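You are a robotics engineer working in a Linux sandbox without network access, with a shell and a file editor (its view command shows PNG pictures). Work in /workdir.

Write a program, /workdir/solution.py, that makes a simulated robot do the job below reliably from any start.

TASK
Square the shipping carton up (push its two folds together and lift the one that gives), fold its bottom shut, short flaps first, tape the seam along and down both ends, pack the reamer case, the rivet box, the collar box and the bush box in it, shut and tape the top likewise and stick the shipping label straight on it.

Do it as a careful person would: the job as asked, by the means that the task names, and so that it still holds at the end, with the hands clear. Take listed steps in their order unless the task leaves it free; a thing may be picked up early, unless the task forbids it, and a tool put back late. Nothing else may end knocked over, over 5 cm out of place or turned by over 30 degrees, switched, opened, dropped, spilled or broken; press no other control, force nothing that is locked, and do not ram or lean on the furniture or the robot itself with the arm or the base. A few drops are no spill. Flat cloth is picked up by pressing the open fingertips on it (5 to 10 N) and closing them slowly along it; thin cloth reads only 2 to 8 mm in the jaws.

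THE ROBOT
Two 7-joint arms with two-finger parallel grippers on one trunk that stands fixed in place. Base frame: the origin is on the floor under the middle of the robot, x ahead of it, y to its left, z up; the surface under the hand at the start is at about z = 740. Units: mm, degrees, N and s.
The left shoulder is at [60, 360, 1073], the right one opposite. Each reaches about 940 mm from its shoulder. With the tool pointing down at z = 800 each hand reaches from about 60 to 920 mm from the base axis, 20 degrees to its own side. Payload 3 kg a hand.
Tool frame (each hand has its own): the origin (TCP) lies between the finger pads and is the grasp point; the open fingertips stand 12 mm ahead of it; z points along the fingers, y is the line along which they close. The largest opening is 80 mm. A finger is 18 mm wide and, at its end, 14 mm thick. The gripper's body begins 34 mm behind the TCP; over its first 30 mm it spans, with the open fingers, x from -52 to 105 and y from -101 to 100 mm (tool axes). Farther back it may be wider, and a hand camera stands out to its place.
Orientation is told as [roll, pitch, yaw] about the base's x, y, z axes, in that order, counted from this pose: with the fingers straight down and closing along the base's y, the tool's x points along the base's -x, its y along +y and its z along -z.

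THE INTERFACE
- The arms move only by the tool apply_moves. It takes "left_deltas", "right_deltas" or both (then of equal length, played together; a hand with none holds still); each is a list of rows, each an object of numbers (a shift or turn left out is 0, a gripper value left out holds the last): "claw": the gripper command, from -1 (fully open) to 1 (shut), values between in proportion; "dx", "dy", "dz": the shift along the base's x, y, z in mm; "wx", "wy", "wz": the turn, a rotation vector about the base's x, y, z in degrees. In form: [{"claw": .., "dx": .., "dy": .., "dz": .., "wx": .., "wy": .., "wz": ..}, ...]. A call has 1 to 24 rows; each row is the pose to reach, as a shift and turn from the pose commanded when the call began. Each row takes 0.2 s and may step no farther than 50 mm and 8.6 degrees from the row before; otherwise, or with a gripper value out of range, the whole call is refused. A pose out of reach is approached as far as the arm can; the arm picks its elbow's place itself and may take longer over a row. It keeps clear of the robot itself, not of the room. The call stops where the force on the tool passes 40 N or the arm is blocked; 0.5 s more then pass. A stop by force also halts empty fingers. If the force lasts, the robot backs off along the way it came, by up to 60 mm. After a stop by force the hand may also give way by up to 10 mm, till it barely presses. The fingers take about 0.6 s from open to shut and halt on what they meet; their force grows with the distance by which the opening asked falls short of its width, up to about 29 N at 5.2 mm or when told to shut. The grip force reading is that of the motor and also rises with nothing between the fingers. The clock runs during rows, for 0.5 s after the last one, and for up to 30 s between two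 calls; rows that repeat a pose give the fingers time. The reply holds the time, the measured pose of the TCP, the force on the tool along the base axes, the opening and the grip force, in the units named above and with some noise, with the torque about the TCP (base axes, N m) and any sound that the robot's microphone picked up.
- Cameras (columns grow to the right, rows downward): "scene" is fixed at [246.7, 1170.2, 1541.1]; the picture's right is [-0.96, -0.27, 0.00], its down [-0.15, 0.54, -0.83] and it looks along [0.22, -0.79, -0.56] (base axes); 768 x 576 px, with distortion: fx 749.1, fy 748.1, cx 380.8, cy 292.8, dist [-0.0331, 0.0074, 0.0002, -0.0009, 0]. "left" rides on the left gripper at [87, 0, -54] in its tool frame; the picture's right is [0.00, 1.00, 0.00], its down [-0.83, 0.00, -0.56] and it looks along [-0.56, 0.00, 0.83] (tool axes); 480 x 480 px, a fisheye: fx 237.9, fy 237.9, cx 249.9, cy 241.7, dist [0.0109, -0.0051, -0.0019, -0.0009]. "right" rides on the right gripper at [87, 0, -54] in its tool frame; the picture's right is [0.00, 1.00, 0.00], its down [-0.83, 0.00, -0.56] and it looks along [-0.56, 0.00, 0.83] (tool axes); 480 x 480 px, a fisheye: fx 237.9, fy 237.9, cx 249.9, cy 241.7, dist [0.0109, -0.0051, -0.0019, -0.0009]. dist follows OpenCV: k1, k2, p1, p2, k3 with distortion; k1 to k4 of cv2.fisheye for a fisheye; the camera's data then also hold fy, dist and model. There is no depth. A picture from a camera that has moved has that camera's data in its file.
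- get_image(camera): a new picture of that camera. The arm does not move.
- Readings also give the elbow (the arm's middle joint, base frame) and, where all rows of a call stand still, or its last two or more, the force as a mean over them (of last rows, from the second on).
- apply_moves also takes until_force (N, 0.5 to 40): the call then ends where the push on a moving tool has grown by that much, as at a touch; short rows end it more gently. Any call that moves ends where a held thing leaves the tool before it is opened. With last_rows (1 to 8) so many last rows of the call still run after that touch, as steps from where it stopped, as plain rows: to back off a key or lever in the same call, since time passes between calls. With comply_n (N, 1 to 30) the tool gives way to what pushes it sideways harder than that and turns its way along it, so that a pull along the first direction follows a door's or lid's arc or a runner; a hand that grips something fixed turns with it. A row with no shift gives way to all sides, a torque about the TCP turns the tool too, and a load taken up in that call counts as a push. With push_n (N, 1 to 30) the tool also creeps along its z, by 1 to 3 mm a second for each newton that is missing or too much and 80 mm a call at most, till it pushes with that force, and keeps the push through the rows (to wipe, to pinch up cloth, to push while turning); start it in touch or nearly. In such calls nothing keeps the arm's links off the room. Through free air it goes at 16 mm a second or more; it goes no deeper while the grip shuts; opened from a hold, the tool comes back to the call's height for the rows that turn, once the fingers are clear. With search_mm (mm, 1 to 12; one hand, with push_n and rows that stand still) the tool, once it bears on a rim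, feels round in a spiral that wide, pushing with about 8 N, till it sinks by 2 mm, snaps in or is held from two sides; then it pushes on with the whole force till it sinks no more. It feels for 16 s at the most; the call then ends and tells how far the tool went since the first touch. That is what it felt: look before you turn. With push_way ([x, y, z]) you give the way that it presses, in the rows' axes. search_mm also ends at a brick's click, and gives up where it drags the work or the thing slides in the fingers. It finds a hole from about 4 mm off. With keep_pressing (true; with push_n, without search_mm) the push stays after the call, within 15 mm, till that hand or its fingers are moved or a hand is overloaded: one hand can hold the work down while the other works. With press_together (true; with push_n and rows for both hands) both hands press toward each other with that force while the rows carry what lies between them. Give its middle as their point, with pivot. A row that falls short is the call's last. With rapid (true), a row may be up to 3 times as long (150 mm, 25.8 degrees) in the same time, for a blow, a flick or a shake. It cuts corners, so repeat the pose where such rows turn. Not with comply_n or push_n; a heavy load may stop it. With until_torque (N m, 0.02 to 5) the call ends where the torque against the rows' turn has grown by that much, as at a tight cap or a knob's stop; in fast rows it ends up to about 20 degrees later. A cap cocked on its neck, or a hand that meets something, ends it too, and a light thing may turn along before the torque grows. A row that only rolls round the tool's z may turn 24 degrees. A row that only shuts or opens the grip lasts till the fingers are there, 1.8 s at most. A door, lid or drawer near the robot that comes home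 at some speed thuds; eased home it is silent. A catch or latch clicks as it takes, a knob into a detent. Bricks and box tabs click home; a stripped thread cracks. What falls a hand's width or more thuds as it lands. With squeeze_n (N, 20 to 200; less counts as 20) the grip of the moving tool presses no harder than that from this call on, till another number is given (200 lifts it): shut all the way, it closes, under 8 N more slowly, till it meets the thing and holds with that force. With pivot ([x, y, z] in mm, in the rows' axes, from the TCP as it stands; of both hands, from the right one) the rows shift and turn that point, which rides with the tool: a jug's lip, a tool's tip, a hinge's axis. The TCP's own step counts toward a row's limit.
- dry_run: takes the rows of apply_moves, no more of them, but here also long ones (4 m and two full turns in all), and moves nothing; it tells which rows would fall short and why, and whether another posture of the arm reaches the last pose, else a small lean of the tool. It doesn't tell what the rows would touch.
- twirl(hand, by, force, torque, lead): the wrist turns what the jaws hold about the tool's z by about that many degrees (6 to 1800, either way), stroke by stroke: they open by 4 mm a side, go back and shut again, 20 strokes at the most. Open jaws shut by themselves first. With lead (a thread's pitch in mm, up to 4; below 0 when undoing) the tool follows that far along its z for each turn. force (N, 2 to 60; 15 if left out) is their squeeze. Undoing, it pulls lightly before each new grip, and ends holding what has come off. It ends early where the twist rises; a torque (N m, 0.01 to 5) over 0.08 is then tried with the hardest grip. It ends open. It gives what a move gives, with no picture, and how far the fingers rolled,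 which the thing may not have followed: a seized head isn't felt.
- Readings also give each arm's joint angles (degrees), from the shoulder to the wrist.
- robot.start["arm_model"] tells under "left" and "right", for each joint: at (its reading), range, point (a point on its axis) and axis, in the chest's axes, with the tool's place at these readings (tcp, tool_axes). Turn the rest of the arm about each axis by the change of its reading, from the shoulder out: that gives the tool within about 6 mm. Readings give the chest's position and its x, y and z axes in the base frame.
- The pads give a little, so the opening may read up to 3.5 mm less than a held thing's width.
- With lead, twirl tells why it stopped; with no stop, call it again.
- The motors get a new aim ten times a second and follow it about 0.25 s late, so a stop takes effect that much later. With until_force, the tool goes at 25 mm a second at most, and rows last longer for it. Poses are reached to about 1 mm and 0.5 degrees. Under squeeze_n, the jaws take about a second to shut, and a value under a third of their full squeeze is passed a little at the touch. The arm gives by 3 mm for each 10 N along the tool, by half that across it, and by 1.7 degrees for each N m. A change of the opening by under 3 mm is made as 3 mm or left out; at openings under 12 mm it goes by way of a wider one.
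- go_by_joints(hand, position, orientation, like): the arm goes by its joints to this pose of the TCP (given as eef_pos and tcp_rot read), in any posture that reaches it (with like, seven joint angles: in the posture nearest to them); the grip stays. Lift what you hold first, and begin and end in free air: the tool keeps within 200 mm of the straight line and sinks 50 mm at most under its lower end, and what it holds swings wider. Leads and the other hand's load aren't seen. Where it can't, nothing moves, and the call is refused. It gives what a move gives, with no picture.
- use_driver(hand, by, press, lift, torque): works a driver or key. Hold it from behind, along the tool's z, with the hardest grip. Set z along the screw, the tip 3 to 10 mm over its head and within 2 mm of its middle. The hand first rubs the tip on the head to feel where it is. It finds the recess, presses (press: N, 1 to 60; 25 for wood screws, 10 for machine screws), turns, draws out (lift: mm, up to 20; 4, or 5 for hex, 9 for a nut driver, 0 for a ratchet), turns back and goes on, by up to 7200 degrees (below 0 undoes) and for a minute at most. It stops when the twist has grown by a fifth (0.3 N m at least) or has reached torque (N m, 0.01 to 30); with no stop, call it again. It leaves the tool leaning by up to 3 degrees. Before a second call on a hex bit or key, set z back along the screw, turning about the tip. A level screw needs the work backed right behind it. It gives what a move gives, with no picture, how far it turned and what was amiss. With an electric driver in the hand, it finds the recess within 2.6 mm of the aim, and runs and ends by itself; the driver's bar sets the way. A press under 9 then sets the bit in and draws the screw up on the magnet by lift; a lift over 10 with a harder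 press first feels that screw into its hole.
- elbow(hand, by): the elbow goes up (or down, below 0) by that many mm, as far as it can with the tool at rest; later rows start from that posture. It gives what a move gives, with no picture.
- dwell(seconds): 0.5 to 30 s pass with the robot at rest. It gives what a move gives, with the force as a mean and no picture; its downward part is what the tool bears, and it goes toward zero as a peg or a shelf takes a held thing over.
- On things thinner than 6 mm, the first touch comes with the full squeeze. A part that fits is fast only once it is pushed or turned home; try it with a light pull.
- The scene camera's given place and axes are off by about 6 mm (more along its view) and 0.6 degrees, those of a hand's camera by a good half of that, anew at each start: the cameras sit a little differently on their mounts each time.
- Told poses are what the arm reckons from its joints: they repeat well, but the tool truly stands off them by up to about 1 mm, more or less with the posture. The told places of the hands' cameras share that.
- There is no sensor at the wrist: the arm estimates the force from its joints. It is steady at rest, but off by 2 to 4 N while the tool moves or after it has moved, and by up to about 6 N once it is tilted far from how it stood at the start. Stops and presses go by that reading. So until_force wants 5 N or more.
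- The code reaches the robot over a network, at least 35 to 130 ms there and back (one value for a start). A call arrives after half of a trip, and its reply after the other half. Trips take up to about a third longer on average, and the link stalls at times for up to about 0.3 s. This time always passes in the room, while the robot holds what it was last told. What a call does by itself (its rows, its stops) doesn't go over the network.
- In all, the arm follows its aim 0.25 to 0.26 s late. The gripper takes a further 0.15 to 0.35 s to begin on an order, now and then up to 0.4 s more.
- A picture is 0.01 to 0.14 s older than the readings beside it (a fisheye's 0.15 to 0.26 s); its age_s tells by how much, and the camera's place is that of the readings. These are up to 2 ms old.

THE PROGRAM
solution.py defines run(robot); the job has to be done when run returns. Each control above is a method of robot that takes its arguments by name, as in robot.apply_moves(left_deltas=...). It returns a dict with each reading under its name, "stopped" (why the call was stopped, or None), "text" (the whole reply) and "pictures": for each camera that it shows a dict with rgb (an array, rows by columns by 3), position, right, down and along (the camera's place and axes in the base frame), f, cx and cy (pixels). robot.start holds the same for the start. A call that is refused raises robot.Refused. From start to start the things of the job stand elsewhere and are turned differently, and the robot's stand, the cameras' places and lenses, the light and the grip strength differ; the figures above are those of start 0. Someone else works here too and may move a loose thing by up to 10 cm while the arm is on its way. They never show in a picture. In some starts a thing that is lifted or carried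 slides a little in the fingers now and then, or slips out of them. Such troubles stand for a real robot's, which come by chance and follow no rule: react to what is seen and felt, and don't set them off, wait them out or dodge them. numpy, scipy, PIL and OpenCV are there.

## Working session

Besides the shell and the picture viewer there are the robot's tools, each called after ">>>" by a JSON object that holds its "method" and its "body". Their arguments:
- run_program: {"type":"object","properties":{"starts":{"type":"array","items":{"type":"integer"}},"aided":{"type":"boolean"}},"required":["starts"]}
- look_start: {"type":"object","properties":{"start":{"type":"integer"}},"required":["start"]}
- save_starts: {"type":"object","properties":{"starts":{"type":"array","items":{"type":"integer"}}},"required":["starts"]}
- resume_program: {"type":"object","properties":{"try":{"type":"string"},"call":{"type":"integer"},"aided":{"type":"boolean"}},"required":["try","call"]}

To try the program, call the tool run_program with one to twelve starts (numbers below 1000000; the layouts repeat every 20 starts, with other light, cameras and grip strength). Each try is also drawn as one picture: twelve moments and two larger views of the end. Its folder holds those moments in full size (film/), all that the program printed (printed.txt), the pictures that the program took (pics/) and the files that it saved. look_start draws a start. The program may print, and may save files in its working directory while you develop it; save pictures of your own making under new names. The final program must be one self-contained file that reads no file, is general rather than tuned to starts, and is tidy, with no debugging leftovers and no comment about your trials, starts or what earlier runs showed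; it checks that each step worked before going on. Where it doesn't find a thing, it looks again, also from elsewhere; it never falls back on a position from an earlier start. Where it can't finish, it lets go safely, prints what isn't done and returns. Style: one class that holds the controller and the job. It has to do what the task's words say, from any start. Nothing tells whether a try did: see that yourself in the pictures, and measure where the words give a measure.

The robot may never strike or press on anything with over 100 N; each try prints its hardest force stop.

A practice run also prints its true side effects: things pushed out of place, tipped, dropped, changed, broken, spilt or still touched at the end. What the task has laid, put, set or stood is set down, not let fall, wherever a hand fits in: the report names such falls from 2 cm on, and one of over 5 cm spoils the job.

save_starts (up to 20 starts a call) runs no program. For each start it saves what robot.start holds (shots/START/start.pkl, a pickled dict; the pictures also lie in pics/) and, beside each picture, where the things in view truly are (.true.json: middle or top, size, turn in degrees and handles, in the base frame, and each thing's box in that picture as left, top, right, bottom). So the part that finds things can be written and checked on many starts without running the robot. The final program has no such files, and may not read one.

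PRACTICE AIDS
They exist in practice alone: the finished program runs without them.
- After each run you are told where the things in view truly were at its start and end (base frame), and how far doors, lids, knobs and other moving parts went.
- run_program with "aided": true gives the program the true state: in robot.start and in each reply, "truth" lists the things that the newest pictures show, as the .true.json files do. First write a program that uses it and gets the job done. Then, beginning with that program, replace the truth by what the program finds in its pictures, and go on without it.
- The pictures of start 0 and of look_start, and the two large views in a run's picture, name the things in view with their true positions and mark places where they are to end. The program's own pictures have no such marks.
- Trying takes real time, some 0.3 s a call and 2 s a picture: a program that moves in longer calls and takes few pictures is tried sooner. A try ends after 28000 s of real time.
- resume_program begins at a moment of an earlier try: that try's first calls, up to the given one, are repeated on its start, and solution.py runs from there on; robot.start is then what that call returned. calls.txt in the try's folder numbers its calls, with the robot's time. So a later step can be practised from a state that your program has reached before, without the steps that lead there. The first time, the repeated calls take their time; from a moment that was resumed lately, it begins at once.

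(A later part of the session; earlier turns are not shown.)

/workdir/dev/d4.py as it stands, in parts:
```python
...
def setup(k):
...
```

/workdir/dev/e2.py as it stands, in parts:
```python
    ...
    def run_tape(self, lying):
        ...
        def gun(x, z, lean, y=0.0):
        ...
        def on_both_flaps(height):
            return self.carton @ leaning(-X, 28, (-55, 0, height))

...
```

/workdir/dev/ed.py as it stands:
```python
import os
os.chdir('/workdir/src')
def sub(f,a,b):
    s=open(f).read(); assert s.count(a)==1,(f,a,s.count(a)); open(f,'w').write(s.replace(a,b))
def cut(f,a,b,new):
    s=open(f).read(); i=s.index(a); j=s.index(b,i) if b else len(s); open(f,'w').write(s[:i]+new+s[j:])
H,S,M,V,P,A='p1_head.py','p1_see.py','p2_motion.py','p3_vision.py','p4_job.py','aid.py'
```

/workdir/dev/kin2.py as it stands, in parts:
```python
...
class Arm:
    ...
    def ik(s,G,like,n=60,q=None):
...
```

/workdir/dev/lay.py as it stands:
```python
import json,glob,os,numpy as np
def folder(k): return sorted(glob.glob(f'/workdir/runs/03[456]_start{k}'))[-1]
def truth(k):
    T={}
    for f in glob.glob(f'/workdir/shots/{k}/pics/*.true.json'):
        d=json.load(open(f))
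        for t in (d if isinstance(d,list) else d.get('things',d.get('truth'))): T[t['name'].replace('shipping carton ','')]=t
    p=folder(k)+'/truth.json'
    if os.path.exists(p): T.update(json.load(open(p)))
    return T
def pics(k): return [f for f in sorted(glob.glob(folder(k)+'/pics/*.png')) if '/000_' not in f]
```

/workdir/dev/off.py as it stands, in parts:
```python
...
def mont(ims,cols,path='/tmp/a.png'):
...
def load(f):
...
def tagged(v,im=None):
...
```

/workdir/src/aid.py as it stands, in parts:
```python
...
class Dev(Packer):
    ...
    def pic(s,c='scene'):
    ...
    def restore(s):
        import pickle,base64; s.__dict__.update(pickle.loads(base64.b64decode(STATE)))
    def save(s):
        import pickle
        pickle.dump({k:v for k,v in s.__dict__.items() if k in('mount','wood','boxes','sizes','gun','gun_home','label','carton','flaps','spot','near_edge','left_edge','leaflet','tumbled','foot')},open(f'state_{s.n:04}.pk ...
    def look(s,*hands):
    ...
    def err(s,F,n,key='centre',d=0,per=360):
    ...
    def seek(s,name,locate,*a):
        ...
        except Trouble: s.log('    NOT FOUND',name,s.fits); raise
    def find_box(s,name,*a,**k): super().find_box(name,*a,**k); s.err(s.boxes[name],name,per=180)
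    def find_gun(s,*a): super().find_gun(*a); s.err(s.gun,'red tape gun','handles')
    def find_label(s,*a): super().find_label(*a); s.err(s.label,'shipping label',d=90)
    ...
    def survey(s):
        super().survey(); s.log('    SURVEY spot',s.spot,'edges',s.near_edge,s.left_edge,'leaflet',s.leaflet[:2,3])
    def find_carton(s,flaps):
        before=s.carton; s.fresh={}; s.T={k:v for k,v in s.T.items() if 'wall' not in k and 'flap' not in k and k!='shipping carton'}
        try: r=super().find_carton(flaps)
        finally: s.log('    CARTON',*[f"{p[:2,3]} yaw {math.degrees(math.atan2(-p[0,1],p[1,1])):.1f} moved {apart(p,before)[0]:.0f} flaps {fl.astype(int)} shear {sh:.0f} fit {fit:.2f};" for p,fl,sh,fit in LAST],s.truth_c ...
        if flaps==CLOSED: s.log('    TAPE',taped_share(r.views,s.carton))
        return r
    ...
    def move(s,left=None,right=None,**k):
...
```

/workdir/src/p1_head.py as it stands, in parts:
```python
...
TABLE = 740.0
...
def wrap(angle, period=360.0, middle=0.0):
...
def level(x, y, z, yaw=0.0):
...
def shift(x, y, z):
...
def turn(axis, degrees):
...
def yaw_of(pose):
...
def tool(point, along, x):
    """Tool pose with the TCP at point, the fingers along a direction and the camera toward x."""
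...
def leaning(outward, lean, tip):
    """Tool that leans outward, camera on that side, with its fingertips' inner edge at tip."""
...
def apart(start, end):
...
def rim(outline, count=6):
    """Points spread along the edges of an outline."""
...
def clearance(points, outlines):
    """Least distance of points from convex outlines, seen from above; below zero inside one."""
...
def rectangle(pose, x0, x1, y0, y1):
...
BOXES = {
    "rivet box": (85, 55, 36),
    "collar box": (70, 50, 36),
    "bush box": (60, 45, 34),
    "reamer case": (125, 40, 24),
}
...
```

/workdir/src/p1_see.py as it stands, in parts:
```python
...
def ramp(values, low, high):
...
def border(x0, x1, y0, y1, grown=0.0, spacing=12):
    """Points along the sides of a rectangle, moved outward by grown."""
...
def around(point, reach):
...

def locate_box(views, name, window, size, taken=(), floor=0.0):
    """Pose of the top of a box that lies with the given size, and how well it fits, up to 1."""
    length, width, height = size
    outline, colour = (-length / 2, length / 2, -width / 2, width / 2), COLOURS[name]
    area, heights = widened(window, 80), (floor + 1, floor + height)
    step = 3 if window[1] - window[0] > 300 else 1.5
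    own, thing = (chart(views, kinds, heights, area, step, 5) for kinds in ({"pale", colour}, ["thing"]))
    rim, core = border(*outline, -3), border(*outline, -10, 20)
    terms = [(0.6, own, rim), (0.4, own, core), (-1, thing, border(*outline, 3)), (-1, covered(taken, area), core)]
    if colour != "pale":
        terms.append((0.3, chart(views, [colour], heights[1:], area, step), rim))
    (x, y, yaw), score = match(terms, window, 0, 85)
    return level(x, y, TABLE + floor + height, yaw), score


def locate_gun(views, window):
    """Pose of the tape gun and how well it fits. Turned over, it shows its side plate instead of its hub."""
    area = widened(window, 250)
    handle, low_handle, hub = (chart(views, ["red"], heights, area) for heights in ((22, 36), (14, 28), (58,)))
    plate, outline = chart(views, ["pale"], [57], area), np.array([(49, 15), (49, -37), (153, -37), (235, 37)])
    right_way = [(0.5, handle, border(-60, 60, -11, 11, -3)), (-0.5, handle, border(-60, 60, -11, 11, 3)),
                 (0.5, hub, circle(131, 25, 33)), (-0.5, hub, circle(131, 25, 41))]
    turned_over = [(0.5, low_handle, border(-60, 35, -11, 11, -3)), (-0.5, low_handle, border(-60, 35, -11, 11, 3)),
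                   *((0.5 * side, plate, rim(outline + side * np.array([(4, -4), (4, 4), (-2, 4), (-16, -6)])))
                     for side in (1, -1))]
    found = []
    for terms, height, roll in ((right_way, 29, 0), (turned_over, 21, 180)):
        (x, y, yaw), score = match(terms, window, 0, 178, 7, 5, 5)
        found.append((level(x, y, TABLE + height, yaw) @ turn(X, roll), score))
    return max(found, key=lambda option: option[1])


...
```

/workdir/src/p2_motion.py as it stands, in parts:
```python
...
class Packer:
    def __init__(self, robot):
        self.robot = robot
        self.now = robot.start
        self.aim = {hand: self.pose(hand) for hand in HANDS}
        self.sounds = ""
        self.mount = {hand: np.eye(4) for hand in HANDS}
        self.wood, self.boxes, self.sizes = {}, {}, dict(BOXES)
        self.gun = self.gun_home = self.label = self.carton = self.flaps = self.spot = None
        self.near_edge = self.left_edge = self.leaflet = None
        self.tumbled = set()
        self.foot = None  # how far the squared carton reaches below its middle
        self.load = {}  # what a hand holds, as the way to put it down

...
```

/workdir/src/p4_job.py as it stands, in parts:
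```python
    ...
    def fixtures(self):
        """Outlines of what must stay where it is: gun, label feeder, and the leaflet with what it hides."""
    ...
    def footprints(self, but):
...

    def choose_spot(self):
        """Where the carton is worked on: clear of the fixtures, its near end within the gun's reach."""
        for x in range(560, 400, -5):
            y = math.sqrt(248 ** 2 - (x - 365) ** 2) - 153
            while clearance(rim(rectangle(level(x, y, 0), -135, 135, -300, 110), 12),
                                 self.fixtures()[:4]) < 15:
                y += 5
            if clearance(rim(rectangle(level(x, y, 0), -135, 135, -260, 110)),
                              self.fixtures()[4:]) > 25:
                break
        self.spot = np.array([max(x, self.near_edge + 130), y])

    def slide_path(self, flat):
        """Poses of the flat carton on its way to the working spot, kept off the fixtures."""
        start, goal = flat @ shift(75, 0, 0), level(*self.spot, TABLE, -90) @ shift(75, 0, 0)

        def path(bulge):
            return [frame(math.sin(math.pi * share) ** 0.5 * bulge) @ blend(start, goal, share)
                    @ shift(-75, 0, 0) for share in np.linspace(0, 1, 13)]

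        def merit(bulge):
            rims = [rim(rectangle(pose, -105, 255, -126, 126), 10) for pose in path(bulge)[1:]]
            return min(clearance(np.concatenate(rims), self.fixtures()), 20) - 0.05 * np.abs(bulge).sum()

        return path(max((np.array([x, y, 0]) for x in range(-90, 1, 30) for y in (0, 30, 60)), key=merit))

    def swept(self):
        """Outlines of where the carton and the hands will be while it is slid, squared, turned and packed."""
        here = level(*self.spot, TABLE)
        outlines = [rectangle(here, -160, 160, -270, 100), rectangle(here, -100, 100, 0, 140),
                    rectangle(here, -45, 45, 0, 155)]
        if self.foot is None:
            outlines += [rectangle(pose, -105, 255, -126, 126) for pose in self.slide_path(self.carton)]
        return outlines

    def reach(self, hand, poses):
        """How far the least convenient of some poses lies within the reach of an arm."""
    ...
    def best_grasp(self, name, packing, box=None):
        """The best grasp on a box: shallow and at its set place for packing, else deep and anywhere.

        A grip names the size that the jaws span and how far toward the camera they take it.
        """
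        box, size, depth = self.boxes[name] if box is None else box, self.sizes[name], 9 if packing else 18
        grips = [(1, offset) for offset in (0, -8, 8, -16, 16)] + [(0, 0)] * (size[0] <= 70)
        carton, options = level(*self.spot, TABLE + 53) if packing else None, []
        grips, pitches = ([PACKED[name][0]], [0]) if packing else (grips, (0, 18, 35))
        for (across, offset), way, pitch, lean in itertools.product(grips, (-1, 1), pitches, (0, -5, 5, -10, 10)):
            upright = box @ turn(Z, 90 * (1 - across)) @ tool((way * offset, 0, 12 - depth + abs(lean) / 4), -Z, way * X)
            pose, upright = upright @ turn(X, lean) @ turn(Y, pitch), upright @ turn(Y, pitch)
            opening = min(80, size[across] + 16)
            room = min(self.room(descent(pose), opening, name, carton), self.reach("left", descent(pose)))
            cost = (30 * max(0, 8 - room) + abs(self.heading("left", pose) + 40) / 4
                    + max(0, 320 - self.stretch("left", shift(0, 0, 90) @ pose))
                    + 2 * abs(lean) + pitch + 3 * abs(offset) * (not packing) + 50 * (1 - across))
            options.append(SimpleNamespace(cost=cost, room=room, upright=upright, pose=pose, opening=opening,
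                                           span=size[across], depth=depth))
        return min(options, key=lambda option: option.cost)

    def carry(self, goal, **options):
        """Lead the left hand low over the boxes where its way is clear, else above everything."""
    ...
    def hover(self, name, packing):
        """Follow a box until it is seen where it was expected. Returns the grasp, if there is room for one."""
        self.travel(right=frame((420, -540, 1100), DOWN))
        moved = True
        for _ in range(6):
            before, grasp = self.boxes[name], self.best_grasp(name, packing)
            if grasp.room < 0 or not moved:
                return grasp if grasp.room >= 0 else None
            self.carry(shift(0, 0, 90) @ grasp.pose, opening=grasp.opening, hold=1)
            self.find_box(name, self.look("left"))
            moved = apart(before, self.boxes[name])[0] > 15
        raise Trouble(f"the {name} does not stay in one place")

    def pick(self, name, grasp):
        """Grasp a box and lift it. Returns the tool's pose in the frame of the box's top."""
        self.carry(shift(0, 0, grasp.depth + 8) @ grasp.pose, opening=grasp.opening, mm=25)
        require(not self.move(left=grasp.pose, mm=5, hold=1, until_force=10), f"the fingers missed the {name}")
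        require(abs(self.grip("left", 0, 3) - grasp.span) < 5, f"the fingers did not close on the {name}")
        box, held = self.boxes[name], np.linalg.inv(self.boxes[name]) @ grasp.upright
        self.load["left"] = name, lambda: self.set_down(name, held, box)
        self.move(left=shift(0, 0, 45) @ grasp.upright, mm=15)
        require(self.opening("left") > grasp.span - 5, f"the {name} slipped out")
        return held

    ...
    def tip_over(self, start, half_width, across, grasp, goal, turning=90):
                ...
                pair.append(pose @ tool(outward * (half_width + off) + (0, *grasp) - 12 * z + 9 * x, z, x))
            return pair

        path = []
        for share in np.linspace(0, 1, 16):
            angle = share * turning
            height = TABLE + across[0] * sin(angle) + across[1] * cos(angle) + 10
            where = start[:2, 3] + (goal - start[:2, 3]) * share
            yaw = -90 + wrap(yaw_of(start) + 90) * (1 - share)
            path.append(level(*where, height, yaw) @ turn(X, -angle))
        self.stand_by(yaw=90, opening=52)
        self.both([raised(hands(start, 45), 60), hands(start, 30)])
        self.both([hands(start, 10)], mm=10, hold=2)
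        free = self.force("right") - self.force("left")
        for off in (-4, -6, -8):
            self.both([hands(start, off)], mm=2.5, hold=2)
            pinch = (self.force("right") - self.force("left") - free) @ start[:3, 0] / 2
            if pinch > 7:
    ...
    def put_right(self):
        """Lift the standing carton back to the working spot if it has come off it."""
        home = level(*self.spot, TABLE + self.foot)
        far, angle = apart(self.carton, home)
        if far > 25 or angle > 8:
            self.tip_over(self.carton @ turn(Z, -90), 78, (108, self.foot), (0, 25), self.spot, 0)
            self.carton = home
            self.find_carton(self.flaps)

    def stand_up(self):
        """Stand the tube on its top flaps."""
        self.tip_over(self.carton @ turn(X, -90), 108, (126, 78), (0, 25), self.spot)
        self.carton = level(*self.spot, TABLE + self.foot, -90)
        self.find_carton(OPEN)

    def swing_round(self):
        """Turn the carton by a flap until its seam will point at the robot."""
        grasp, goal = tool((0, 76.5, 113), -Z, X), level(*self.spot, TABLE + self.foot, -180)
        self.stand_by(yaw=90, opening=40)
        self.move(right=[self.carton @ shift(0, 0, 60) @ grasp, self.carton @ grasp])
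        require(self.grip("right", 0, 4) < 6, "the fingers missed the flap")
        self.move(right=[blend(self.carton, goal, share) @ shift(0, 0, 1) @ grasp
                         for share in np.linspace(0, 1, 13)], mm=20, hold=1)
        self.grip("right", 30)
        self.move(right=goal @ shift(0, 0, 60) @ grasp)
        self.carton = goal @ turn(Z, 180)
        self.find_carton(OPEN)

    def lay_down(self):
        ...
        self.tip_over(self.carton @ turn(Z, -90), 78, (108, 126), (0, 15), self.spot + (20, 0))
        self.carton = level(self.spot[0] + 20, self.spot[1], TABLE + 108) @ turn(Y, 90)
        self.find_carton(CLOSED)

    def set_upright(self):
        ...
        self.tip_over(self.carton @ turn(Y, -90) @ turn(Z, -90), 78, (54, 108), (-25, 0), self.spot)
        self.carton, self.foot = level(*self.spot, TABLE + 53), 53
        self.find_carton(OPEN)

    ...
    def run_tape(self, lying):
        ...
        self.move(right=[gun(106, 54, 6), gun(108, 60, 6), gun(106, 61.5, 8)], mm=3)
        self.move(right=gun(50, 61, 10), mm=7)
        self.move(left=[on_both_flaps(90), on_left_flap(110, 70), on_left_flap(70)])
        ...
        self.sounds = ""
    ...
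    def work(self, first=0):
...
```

```bash
cd /workdir/dev; cat > e3.py <<'E'
from ed import *
sub(H,'self.carton = self.flaps = self.spot = None','self.carton = self.flaps = self.spot = self.slant = None')
cut(P,'    def choose_spot(','    def slide_path','''    def choose_spot(self):
        """Where the carton is worked on: clear of the fixtures, its near end within the gun's reach.

        Where the fixtures push it far to the left it stands at a slant, which spares the right wrist.
        """
        for x in range(560, 400, -5):
            y = least = math.sqrt(248 ** 2 - (x - 365) ** 2) - 153
            while clearance(rim(rectangle(level(x, y, 0), -135, 135, -300, 110), 12), self.fixtures()[:4]) < 15:
                y += 5
            if clearance(rim(rectangle(level(x, y, 0), -135, 135, -260, 110)), self.fixtures()[4:]) > 25:
                break
        self.spot = np.array([max(x, self.near_edge + 130), y])
        self.slant = 9 * ramp(y - least, 30, 90) * ramp(-x, -550, -520)

    def home(self, height):
        return level(*self.spot, TABLE + height, self.slant)

''')
sub(P,'''        here = level(*self.spot, TABLE)
        outlines = [rectangle(here, -160, 160, -270, 100), rectangle(here, -100, 100, 0, 140),
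                    rectangle(here, -45, 45, 0, 155)]
''','''        outlines = [rectangle(pose, *sides) for pose in (level(*self.spot, TABLE), self.home(0))
                    for sides in ((-160, 160, -270, 100), (-100, 100, 0, 140), (-45, 45, 0, 155))]
''')
sub(P,'level(*self.spot, TABLE + 53) if packing','self.home(53) if packing')
sub(P,'''            yaw = -90 + wrap(yaw_of(start) + 90) * (1 - share)
''','''            yaw = self.slant - 90 + wrap(yaw_of(start) + 90 - self.slant) * (1 - share)
''')
sub(P,'home = level(*self.spot, TABLE + self.foot)\n','home = self.home(self.foot)\n')
sub(P,'self.carton = level(*self.spot, TABLE + self.foot, -90)','self.carton = self.home(self.foot) @ turn(Z, -90)')
sub(P,'tool((0, 76.5, 113), -Z, X), level(*self.spot, TABLE + self.foot, -180)','tool((0, 76.5, 113), -Z, X), self.home(self.foot) @ turn(Z, 180)')
sub(P,'self.carton = level(self.spot[0] + 20, self.spot[1], TABLE + 108) @ turn(Y, 90)','self.carton = shift(20, 0, 0) @ self.home(108) @ turn(Y, 90)')
sub(P,'self.carton, self.foot = level(*self.spot, TABLE + 53), 53','self.carton, self.foot = self.home(53), 53')
sub(A,"'flaps','spot',","'flaps','spot','slant',")
sub(A,"s.spot,'edges'","s.spot,'slant',round(s.slant),'edges'")
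sub(A,"import pickle,base64; s.__dict__","import pickle,base64; s.slant=0; s.__dict__")
E
python3 e3.py; python3 d4.py | cut -c1-200; grep -n "self.spot" ../src/p*.py | cut -c1-170
```

```text
0 ['col 53', 'rea 11'] | pack room [45, 46, 38, 43] [] 2.1s
1 ['rea 71', 'riv 46'] | pack room [80, 12, 49, 80] [] 2.2s
2 ['col 19', 'riv 91'] | pack room [16, 54, 17, 42] [] 2.1s
3 ['bus 32', 'rea 24', 'col 10'] | pack room [41, 21, 18, 80] [] 3.7s
4 ['bus 60', 'riv 38', 'col 45'] | pack room [74, 21, 18, 6] [] 3.2s
5 ['col 92', 'rea 45', 'riv 92'] | pack room [20, 34, 81, 22] [] 3.1s
6 ['col 24', 'riv 32', 'bus 96', 'rea 28'] | pack room [69, 21, 18, 20] [] 5.0s
7 ['riv 98', 'rea 39'] | pack room [25, 76, 9, 80] [] 2.0s
8 ['bus 36', 'rea 33', 'riv 64'] | pack room [32, 21, 20, 80] [] 3.5s
9 ['rea 72'] | pack room [13, 17, 9, 80] [] 1.1s
10 ['col 55'] | pack room [33, 34, 61, 74] [] 1.3s
11 ['bus 40'] | pack room [86, 13, 80, 44] [] 1.1s
12 ['riv 46', 'col 69'] | pack room [69, 24, 6, 63] [] 2.1s
13 ['bus 66', 'rea 59', 'riv 11'] | pack room [80, 44, 20, 80] [] 3.7s
14 ['rea 38', 'bus 43', 'col 23', 'riv 11'] | pack room [39, 34, 20, 20] [] 4.7s
15 ['riv 49', 'bus 29', 'rea 39'] | pack room [20, 56, 24, 20] [] 3.7s
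16 ['rea 15'] | pack room [36, 15, 45, 41] [] 1.1s
17 ['col 48', 'bus 33', 'rea 13', 'riv 93'] | pack room [20, 21, 18, 20] [] 4.4s
18 ['bus 27', 'riv 71', 'rea 10'] | pack room [80, 18, 20, 80] [] 3.5s
19 ['rea 45'] | pack room [21, 42, 23, 74] [] 1.2s
../src/p2_motion.py:20:        self.gun = self.gun_home = self.label = self.carton = self.flaps = self.spot = None
../src/p2_motion.py:125:        middle = 0 if self.spot is None else self.spot[1]
../src/p4_job.py:27:        self.spot = np.array([max(x, self.near_edge + 130), y])
../src/p4_job.py:31:        start, goal = flat @ shift(75, 0, 0), level(*self.spot, TABLE, -90) @ shift(75, 0, 0)
../src/p4_job.py:45:        here = level(*self.spot, TABLE)
../src/p4_job.py:93:                                           np.arange(self.spot[1] + 130, self.left_edge - 30, 15), (0, 90)):
../src/p4_job.py:100:                remote = abs(y - self.left_edge) + abs(x - self.spot[0] - 50) / 4
../src/p4_job.py:116:        carton, options = level(*self.spot, TABLE + 53) if packing else None, []
../src/p4_job.py:332:        home = level(*self.spot, TABLE + self.foot)
../src/p4_job.py:335:            self.tip_over(self.carton @ turn(Z, -90), 78, (108, self.foot), (0, 25), self.spot, 0)
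../src/p4_job.py:341:        self.tip_over(self.carton @ turn(X, -90), 108, (126, 78), (0, 25), self.spot)
../src/p4_job.py:342:        self.carton = level(*self.spot, TABLE + self.foot, -90)
../src/p4_job.py:347:        grasp, goal = tool((0, 76.5, 113), -Z, X), level(*self.spot, TABLE + self.foot, -180)
../src/p4_job.py:360:        self.tip_over(self.carton @ turn(Z, -90), 78, (108, 126), (0, 15), self.spot + (20, 0))
../src/p4_job.py:361:        self.carton = level(self.spot[0] + 20, self.spot[1], TABLE + 108) @ turn(Y, 90)
../src/p4_job.py:366:        self.tip_over(self.carton @ turn(Y, -90) @ turn(Z, -90), 78, (54, 108), (-25, 0), self.spot)
../src/p4_job.py:367:        self.carton, self.foot = level(*self.spot, TABLE + 53), 53Traceback (most recent call last):
  File "/workdir/dev/e3.py", line 2, in <module>
    sub(H,'self.carton = self.flaps = self.spot = None','self.carton = self.flaps = self.spot = self.slant = None')
    ~~~^^^^^^^^^^^^^^^^^^^^^^^^^^^^^^^^^^^^^^^^^^^^^^^^^^^^^^^^^^^^^^^^^^^^^^^^^^^^^^^^^^^^^^^^^^^^^^^^^^^^^^^^^^^^
  File "/workdir/dev/ed.py", line 4, in sub
    s=open(f).read(); assert s.count(a)==1,(f,a,s.count(a)); open(f,'w').write(s.replace(a,b))
                             ^^^^^^^^^^^^^
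AssertionError: ('p1_head.py', 'self.carton = self.flaps = self.spot = None', 0)
```

```bash
cd /workdir; ./ctx 053_start34 4 2 185 | sed 's/stops so far.*//'; ./ctx 053_start23 3 1 185 | sed 's/stops so far.*//' | tail -14
```

```text
 SEEN rivet box [579. 225.2 776. ] 78.4 fit [0.96] err [1. -0.8] -0.6 tilt 0
#52 t=93.7 pick L [578 226 797] [5 0 -102] F[0 -1 1] o71 
#53 t=95.7 pick L [579 225 771] [5 0 -102] F[1 -2 1] o71 
#54 t=97.9 pick L [579 225 771] [5 0 -102] F[1 -1 1] o0 
MISHAP the fingers did not close on the rivet box
#64 t=112.8 go_by_joints L [480 409 1060] [0 0 -50] F[1 -1 0] o20 
#66 t=116.1 go_by_joints R [480 -270 1060] [0 0 50] F[0 0 0] o80 
--
#254 t=549.5 hover R [420 -540 1100] [0 0 0] F[0 3 -1] o60 
#255 t=554.7 hover L [533 408 858] [0 0 0] F[0 0 2] o57 
 SEEN reamer case [531.9 409.2 764. ] 0.0 fit [0.78] err [0.9 -0.8] 0.0 tilt 0
#257 t=556.8 pick L [532 408 788] [0 0 0] F[-1 -1 1] o56 stopped in row 6 (left hand): the force on the tool passed its limit at 40 N (the readings are from after the stop); the command
MISHAP stopped in row 6 (left hand): the force on the tool passed its limit at 40 N (the readings are from after the stop)
#267 t=568.9 go_by_joints L [480 409 1060] [0 0 -50] F[0 -1 1] o76 
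#269 t=572.0 go_by_joints R [480 -270 1060] [0 0 50] F[-1 1 0] o80 
--
#296 t=625.6 pick L [551 314 795] [0 0 -97] F[1 -2 2] o70 
#297 t=627.2 pick L [551 313 779] [0 0 -97] F[0 0 3] o70 
#298 t=629.0 pick L [551 313 779] [0 0 -97] F[1 0 2] o55 
#299 t=630.4 pick L [551 313 824] [0 0 -96] F[0 0 0] o44 stopped in row 3 (left hand): the held thing left the tool; the commanded pose is now the measured one 
MISHAP stopped in row 3 (left hand): the held thing left the tool
#309 t=641.0 go_by_joints L [480 410 1060] [0 0 -50] F[2 0 0] o20 
#311 t=645.5 go_by_joints R [480 -271 1060] [0 0 50] F[0 1 0] o80 
MISHAP the tape does not run along the seam and down both ends
#171 t=376.9 go_by_joints L [480 386 1060] [0 0 -50] F[-1 1 1] o80 
--
#280 t=614.5 pick L [697 480 796] [0 0 -90] F[0 2 1] o80 
#281 t=616.1 pick L [698 480 780] [0 0 -90] F[-1 0 -1] o80 
#282 t=618.3 pick L [698 480 780] [0 0 -90] F[-1 0 -1] o0 
MISHAP the fingers did not close on the collar box
#292 t=630.3 go_by_joints L [480 386 1060] [0 0 -50] F[-1 -1 2] o20 
--
#402 t=876.4 find_carton L [651 177 994] [0 -18 -135] F[0 1 0] o80 R [403 -72 994] [0 -18 45] F[0 0 2] o56 
 CARTON [528. 45.2] yaw 3.2 moved 7 flaps [80 86 88 86] shear 0 fit 0.32; err [1.5 3.7] Bt=90 ftf=90 lbf=90 ltf=90 lw=89 rbf=90 rtf=90
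 TAPE 0.0
MISHAP the tape does not run along the seam and down both ends
#414 t=889.9 go_by_joints L [480 387 1060] [0 0 -50] F[-1 1 0] o80 
```

```bash
cd /workdir/dev; sed -i "s/^sub(H,'self.carton = self.flaps/sub(M,'self.carton = self.flaps/" e3.py; python3 e3.py;  python3 d4.py | cut -c1-200 | grep -E "^(1|8|4|10) "; cd ..; grep -E "^#25[3-9] |^#26[01] " runs/053_start34/log.txt | sed 's/  */ /g; s/\[ /[/g' | cut -c1-420; grep -h "passed its limit" runs/0[345]*/log.txt | grep "^#" | sed 's/M\[[^]]*\]//g; s/  */ /g; s/\[ /[/g; s/stopped in//; s/the force on the tool passed its limit//; s/(the readings.*//' | cut -c1-200 | tail -22
```

```text
1 ['rea 71', 'col 74', 'riv 46'] | pack room [80, 34, 40, 80] [] 3.4s
4 ['bus 60', 'riv 38', 'col 45'] | pack room [74, 21, 18, 6] [] 3.3s
8 ['bus 36', 'rea 33', 'riv 64'] | pack room [32, 21, 20, 80] [] 3.4s
10 ['col 55'] | pack room [33, 34, 61, 74] [] 1.2s
#253 t=548.1 pack R [420 -540 1100] [0 0 0] F[0 3 -1] M[-0.38, -0.09, 0.03] o60 Q[-23 -27 -3 142 -2 65 -25] 
#254 t=549.5 hover R [420 -540 1100] [0 0 0] F[0 3 -1] M[-0.37, -0.11, 0.03] o60 Q[-23 -27 -3 142 -2 65 -25] 
#255 t=554.7 hover L [533 408 858] [0 0 0] F[0 0 2] M[-0.06, 0.04, -0.06] o57 Q[42 16 -45 142 23 29 -22] 
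#257 t=556.8 pick L [532 408 788] [0 0 0] F[-1 -1 1] M[-0.1, 0.06, -0.09] o56 Q[33 27 -33 139 39 23 -34] stopped in row 6 (left hand): the force on the tool passed its limit at 40 N (the readings are from after the stop); the commanded pose is now the measured one stops so far: 1, the hardest at 40 N
#258 PIC scene carton [475.0, 147.0, 792.0] yaw -2.0 tilt 90 fbf=90.2 ftf=-48.9 lbf=89.9 rbf=89.8 rtf=-1.0 rw=87.7
#261 t=558.3 let_go L [532 408 788] [0 0 0] F[0 -1 0] M[-0.07, 0.08, -0.06] o57 Q[33 27 -33 139 39 23 -34] R [420 -540 1100] [0 0 0] F[1 2 -2] M[-0.24, 0.1, 0.1] o60 Q[-23 -27 -3 142 -2 65 -25] stops so far: 1, the hardest at 40 N
#24 t=47.0 square L [559 163 752] [0 0 -91] F[0 -1 1] o60 Q[35 34 -12 127 18 21 -82] R [551 -228 752] [0 0 89] F[1 0 0] o60 Q[5 31 8 133 -13 17 -64]  row 4 (left hand):  at 40 N 
#91 t=504.5 run_tape L [508 -14 908] [2 -30 -58] F[-2 0 8] o59 Q[17 17 27 137 34 -2 -51]  row 5 (left hand):  at 47 N 
#43 t=84.2 drag L [256 352 791] [0 -32 -160] F[1 1 1] o20 Q[45 4 -45 170 21 40 -181]  row 3 (left hand):  at 40 N 
#491 t=1029.7 feel_roller R [511 -138 1042] [94 80 4] F[2 2 -4] o23 Q[-18 6 20 139 91 88 25]  row 17 (right hand):  at 43 N 
#198 t=415.6 tape L [441 160 934] [0 -30 -50] F[-3 -2 7] o60 Q[81 -15 -48 162 50 -2 -68]  row 7 (left hand):  at 43 N 
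#124 t=275.7 run_tape L [434 163 934] [0 -30 -50] F[-2 0 9] o60 Q[79 -16 -47 165 43 -3 -63]  row 7 (left hand):  at 43 N 
#257 t=556.8 pick L [532 408 788] [0 0 0] F[-1 -1 1] o56 Q[33 27 -33 139 39 23 -34]  row 6 (left hand):  at 40 N 
```

```bash
cd /workdir/dev; cat > q1.py <<'E'
from off import *
R='/workdir/runs/053_start34/'
fs=sorted(glob.glob(R+'pics/*_scene.png')); print(fs)
a=load(R+'v_256_hover_left.pkl'); b=load(R+'v_259_mishap_left.pkl')
for v in(a,b): print({n:(t['centre'],t['yaw'],t.get('tilt')) for n,t in v.T.items() if 'box' in n or 'case' in n})
mont([np.array(Image.open(fs[2]).convert('RGB'))[96:576,50:530],tagged(a),tagged(b)],3)
E
python3 q1.py
```

```text
['/workdir/runs/053_start34/pics/000_scene.png', '/workdir/runs/053_start34/pics/070_scene.png', '/workdir/runs/053_start34/pics/300_scene.png', '/workdir/runs/053_start34/pics/344_scene.png', '/workdir/runs/053_start34/pics/478_scene.png']
{'reamer case': ([531.0, 410.0, 752.0], -180.0, 0), 'rivet box': ([550.0, 323.0, 758.0], -97.0, 0), 'collar box': ([476.0, 44.0, 765.0], 179.0, 0), 'bush box': ([476.0, 99.0, 762.0], -2.0, 4)}
{'reamer case': ([531.0, 410.0, 752.0], -180.0, 0), 'rivet box': ([550.0, 323.0, 758.0], -97.0, 0), 'collar box': ([476.0, 44.0, 765.0], 179.0, 0), 'bush box': ([476.0, 99.0, 762.0], -2.0, 4)}
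```

View /tmp/a.png

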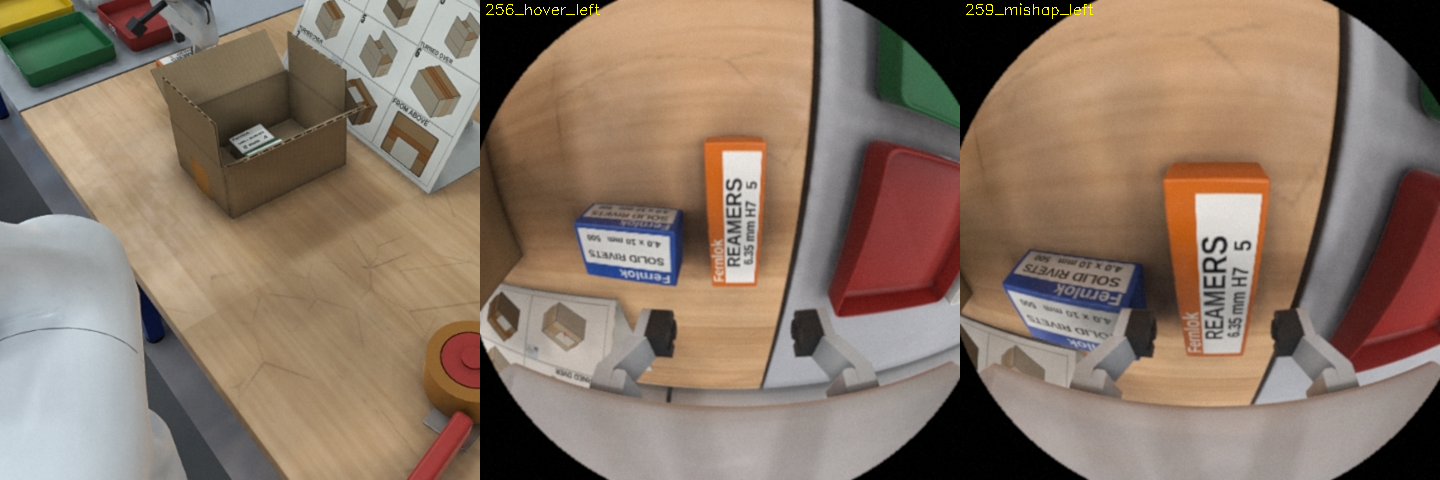

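```bash
cd /workdir; grep -nE "SEEN (rivet|reamer)|^STEP|MISHAP" runs/053_start34/log.txt | cut -c1-130 | sed -n 1,42p; cd dev; python3 - <<'E'
from off import *
a=load('/workdir/runs/053_start34/v_256_hover_left.pkl'); print({n:(p[:2,3].round(),round(yaw_of(p))) for n,p in a.d['boxes'].items()})
E
```

```text
1:STEP survey #0
8:    SEEN rivet box [580.1 224.7 776. ] 79.0 fit [0.6] err [ 2.1 -1.3] 0.0 tilt 0
11:    SEEN reamer case [459.8 285.5 764. ] 42.2 fit [0.43] err [ 2.8 -2.5] -0.8 tilt 0
13:STEP square #9
15:    SEEN rivet box [579.8 225.5 776. ] 78.4 fit [0.69] err [ 1.8 -0.5] -0.6 tilt 0
18:    SEEN reamer case [459.3 287.8 764. ] 42.4 fit [0.34] err [ 2.3 -0.2] -0.6 tilt 0
21:    SEEN reamer case [457.8 285.8 764. ] 42.4 fit [0.79] err [ 0.8 -2.2] -0.6 tilt 0
30:    SEEN reamer case [532.8 409.3 764. ] 0.0 fit [0.8] err [ 1.8 -0.7] 0.0 tilt 0
57:    SEEN rivet box [579.  225.2 776. ] 78.4 fit [0.96] err [ 1.  -0.8] -0.6 tilt 0
61:MISHAP the fingers did not close on the rivet box
73:    SEEN rivet box [554.3 301.7 776. ] 80.6 fit [0.81] err [ 2.3 -0.3] 0.6 tilt 0
76:    SEEN reamer case [533.1 407.8 764. ] 0.0 fit [0.61] err [ 2.1 -2.2] 0.0 tilt 0
101:STEP stand_up #96
112:STEP swing_round #107
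122:STEP spread #117
129:STEP fold #124
146:STEP tape #141
186:STEP stow_gun #182
189:STEP lay_down #184
202:STEP set_upright #196
214:STEP spread #208
222:STEP ('bush box',) #216
240:STEP ('collar box',) #235
256:STEP ('reamer case',) #252
260:    SEEN reamer case [531.9 409.2 764. ] 0.0 fit [0.78] err [ 0.9 -0.8] 0.0 tilt 0
262:MISHAP stopped in row 6 (left hand): the force on the tool passed its limit at 40 N (the readings are from after the stop)
278:    SEEN reamer case [532.2 409.2 764. ] 0.0 fit [0.78] err [ 1.2 -0.8] 0.0 tilt 0
290:STEP ('rivet box',) #289
294:    SEEN rivet box [551.8 318.7 776. ] 83.4 fit [0.97] err [ 1.8 -0.3] -0.6 tilt 0
296:    SEEN rivet box [551.8 319.  776. ] 83.4 fit [0.97] err [1.8 0. ] -0.6 tilt 0
301:MISHAP stopped in row 3 (left hand): the held thing left the tool
317:    SEEN rivet box [553.  319.7 776. ] 83.4 fit [0.44] err [ 2.  -0.3] 0.4 tilt 0
320:    SEEN rivet box [551.9 318.9 776. ] 83.4 fit [0.97] err [ 0.9 -1.1] 0.4 tilt 0
332:STEP fold #336
349:STEP tape #353
389:STEP stow_gun #394
392:STEP stick_label #396
420:STEP stand_by #425
{'rivet box': (array([554., 302.]), 81), 'reamer case': (array([533., 408.]), 0)}
```

```bash
cd /workdir/dev; cat > q3.py <<'E'
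from kin2 import *
a=Arm('left')
for k in (0,1,2,3,5,8,13,14,18):
    s=setup(k); r=[]
    for lean,x in((28,-55),(10,-72),(0,-80)):
        o=[]
        for foot in(126,53):
            s.carton=s.home(foot); G=s.carton@leaning(-X,lean,(x,0,47))
            q,e,P=a.ik(G,[0,-20,0,140,0,60,0]); o.append(f'q4 {q[3]:.0f} q5 {q[4]:4.0f} q6 {q[5]:3.0f}'+('!' if e>1 else ''))
        r.append(' ; '.join(o))
    print(k,' | '.join(r))
E
python3 q3.py
```

```text
0 q4 147 q5  -62 q6  11 ; q4 140 q5  -94 q6  12 | q4 146 q5  -10 q6  26 ; q4 146 q5  -17 q6  15 | q4 141 q5   -1 q6  38 ; q4 141 q5   -4 q6  27
1 q4 163 q5    3 q6   6 ; q4 162 q5    5 q6  -8 | q4 157 q5   -6 q6  25 ; q4 156 q5  -28 q6  14 | q4 152 q5    4 q6  35 ; q4 153 q5   -2 q6  23
2 q4 133 q5  -54 q6  22 ; q4 130 q5  -68 q6  16 | q4 130 q5  -16 q6  32 ; q4 131 q5  -17 q6  22 | q4 126 q5   -4 q6  42 ; q4 127 q5   -5 q6  33
3 q4 142 q5  -59 q6  20 ; q4 137 q5  -80 q6  17 | q4 140 q5  -15 q6  29 ; q4 140 q5  -21 q6  19 | q4 136 q5   -2 q6  39 ; q4 137 q5   -5 q6  29
5 q4 132 q5  -53 q6  23 ; q4 129 q5  -66 q6  16 | q4 129 q5  -16 q6  33 ; q4 129 q5  -17 q6  23 | q4 125 q5   -5 q6  42 ; q4 125 q5   -5 q6  33
8 q4 149 q5  -60 q6  18 ; q4 144 q5  -86 q6  17 | q4 148 q5  -12 q6  27 ; q4 148 q5  -24 q6  16 | q4 144 q5    0 q6  37 ; q4 145 q5   -4 q6  25
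13 q4 145 q5  -59 q6  19 ; q4 140 q5  -83 q6  18 | q4 144 q5  -14 q6  28 ; q4 144 q5  -23 q6  18 | q4 140 q5   -1 q6  38 ; q4 140 q5   -5 q6  27
14 q4 157 q5    8 q6   7 ; q4 155 q5   12 q6  -5 | q4 150 q5  -10 q6  26 ; q4 150 q5  -27 q6  16 | q4 146 q5    2 q6  36 ; q4 147 q5   -5 q6  25
18 q4 140 q5  -58 q6  21 ; q4 136 q5  -77 q6  18 | q4 138 q5  -16 q6  30 ; q4 138 q5  -20 q6  20 | q4 133 q5   -3 q6  39 ; q4 134 q5   -5 q6  30
```

```bash
cd /workdir/dev; cat > e4.py <<'E'
from ed import *
sub(P,'leaning(-X, 28, (-55, 0, height))','leaning(-X, 10, (-72, 0, height))')
sub(P,'self.move(right=gun(50, 61, 10), mm=7)','self.move(right=gun(62, 61, 10), mm=7)')
cut(V,'    def find_box(','    def find_carton','''    def sight_box(self, name, views, window):
        """Pose and size of a box, which lies flat unless it has tumbled on to a side or an end, and the fit."""
        taken = self.footprints(name) + self.fixtures()
        taken += [rectangle(self.carton, -108, 108, -78, 78)] if self.foot else []
        options = []
        for order in ((0, 1, 2), (0, 2, 1), (1, 2, 0))[:3 if name in self.tumbled else 1]:
            size = np.take(BOXES[name], order)
            pose, fit = locate_box(views, name, window, size, taken)
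            options.append((fit + 0.1 * (not options), (pose, size), fit))
        return max(options, key=lambda option: option[0])[1:]

    def find_box(self, name, views, window=None, good=0.35):
        """Find a box, and note where the boxes near it are now if the views show them well."""
        window = around(self.boxes[name][:, 3], 120) if window is None else window
        self.boxes[name], self.sizes[name] = self.seek(name, functools.partial(self.sight_box, name), good, views, window)

    def check_neighbours(self, name, views):
        """Note where the boxes near one are now, as far as the views show them well."""
        for other, box in self.boxes.items():
            if other != name and apart(box, self.boxes[name])[0] < 220:
                found, fit = self.sight_box(other, views, around(box[:, 3], 110))
                if fit > 0.5:
                    self.boxes[other], self.sizes[other] = found

''')
sub(V,'''        """Find a box, and note where the boxes near it are now if the views show them well."""
''','')
sub(P,'''            self.find_box(name, self.look("left"))
            moved =''','''            views = self.look("left")
            self.find_box(name, views)
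            self.check_neighbours(name, views)
            moved =''')
sub(P,'''        self.carry(shift(0, 0, grasp.depth + 8) @ grasp.pose, opening=grasp.opening, mm=25)
''','''        clear = grasp.depth + 8 + max(0, 36 - self.sizes[name][2])
        self.carry(shift(0, 0, clear) @ grasp.pose, opening=grasp.opening, mm=25)
''')
sub(S,'''def locate_box(views, name, window, size, taken=(), floor=0.0):''','''def locate_box(views, name, window, size, taken):''')
sub(S,'(floor + 1, floor + height)','(1, height)')
sub(S,'TABLE + floor + height, yaw','TABLE + height, yaw')
sub(S,'''    rim, core = border(*outline, -3), border(*outline, -10, 20)
    terms = [(0.6, own, rim),''','''    edge, core = border(*outline, -3), border(*outline, -10, 20)
    terms = [(0.6, own, edge),''')
sub(S,'heights[1:], area, step), rim))','heights[1:], area, step), edge))')
sub(A,"    def find_gun(s,*a)","""    def check_neighbours(s,name,v):
        b=dict(s.boxes); super().check_neighbours(name,v)
        for n in b:
            if b[n] is not s.boxes[n]: s.fits=f'nb moved {apart(b[n],s.boxes[n])[0]:.0f}'; s.err(s.boxes[n],n,per=180)
    def find_gun(s,*a)""")
E
python3 e4.py; cd ../src; cat > t.py <<'E'
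@dev
def run(s):
    s.WATCH=True; s.work(); s.pic('scene')
E
./mk t.py
```

```text
(no output)
```

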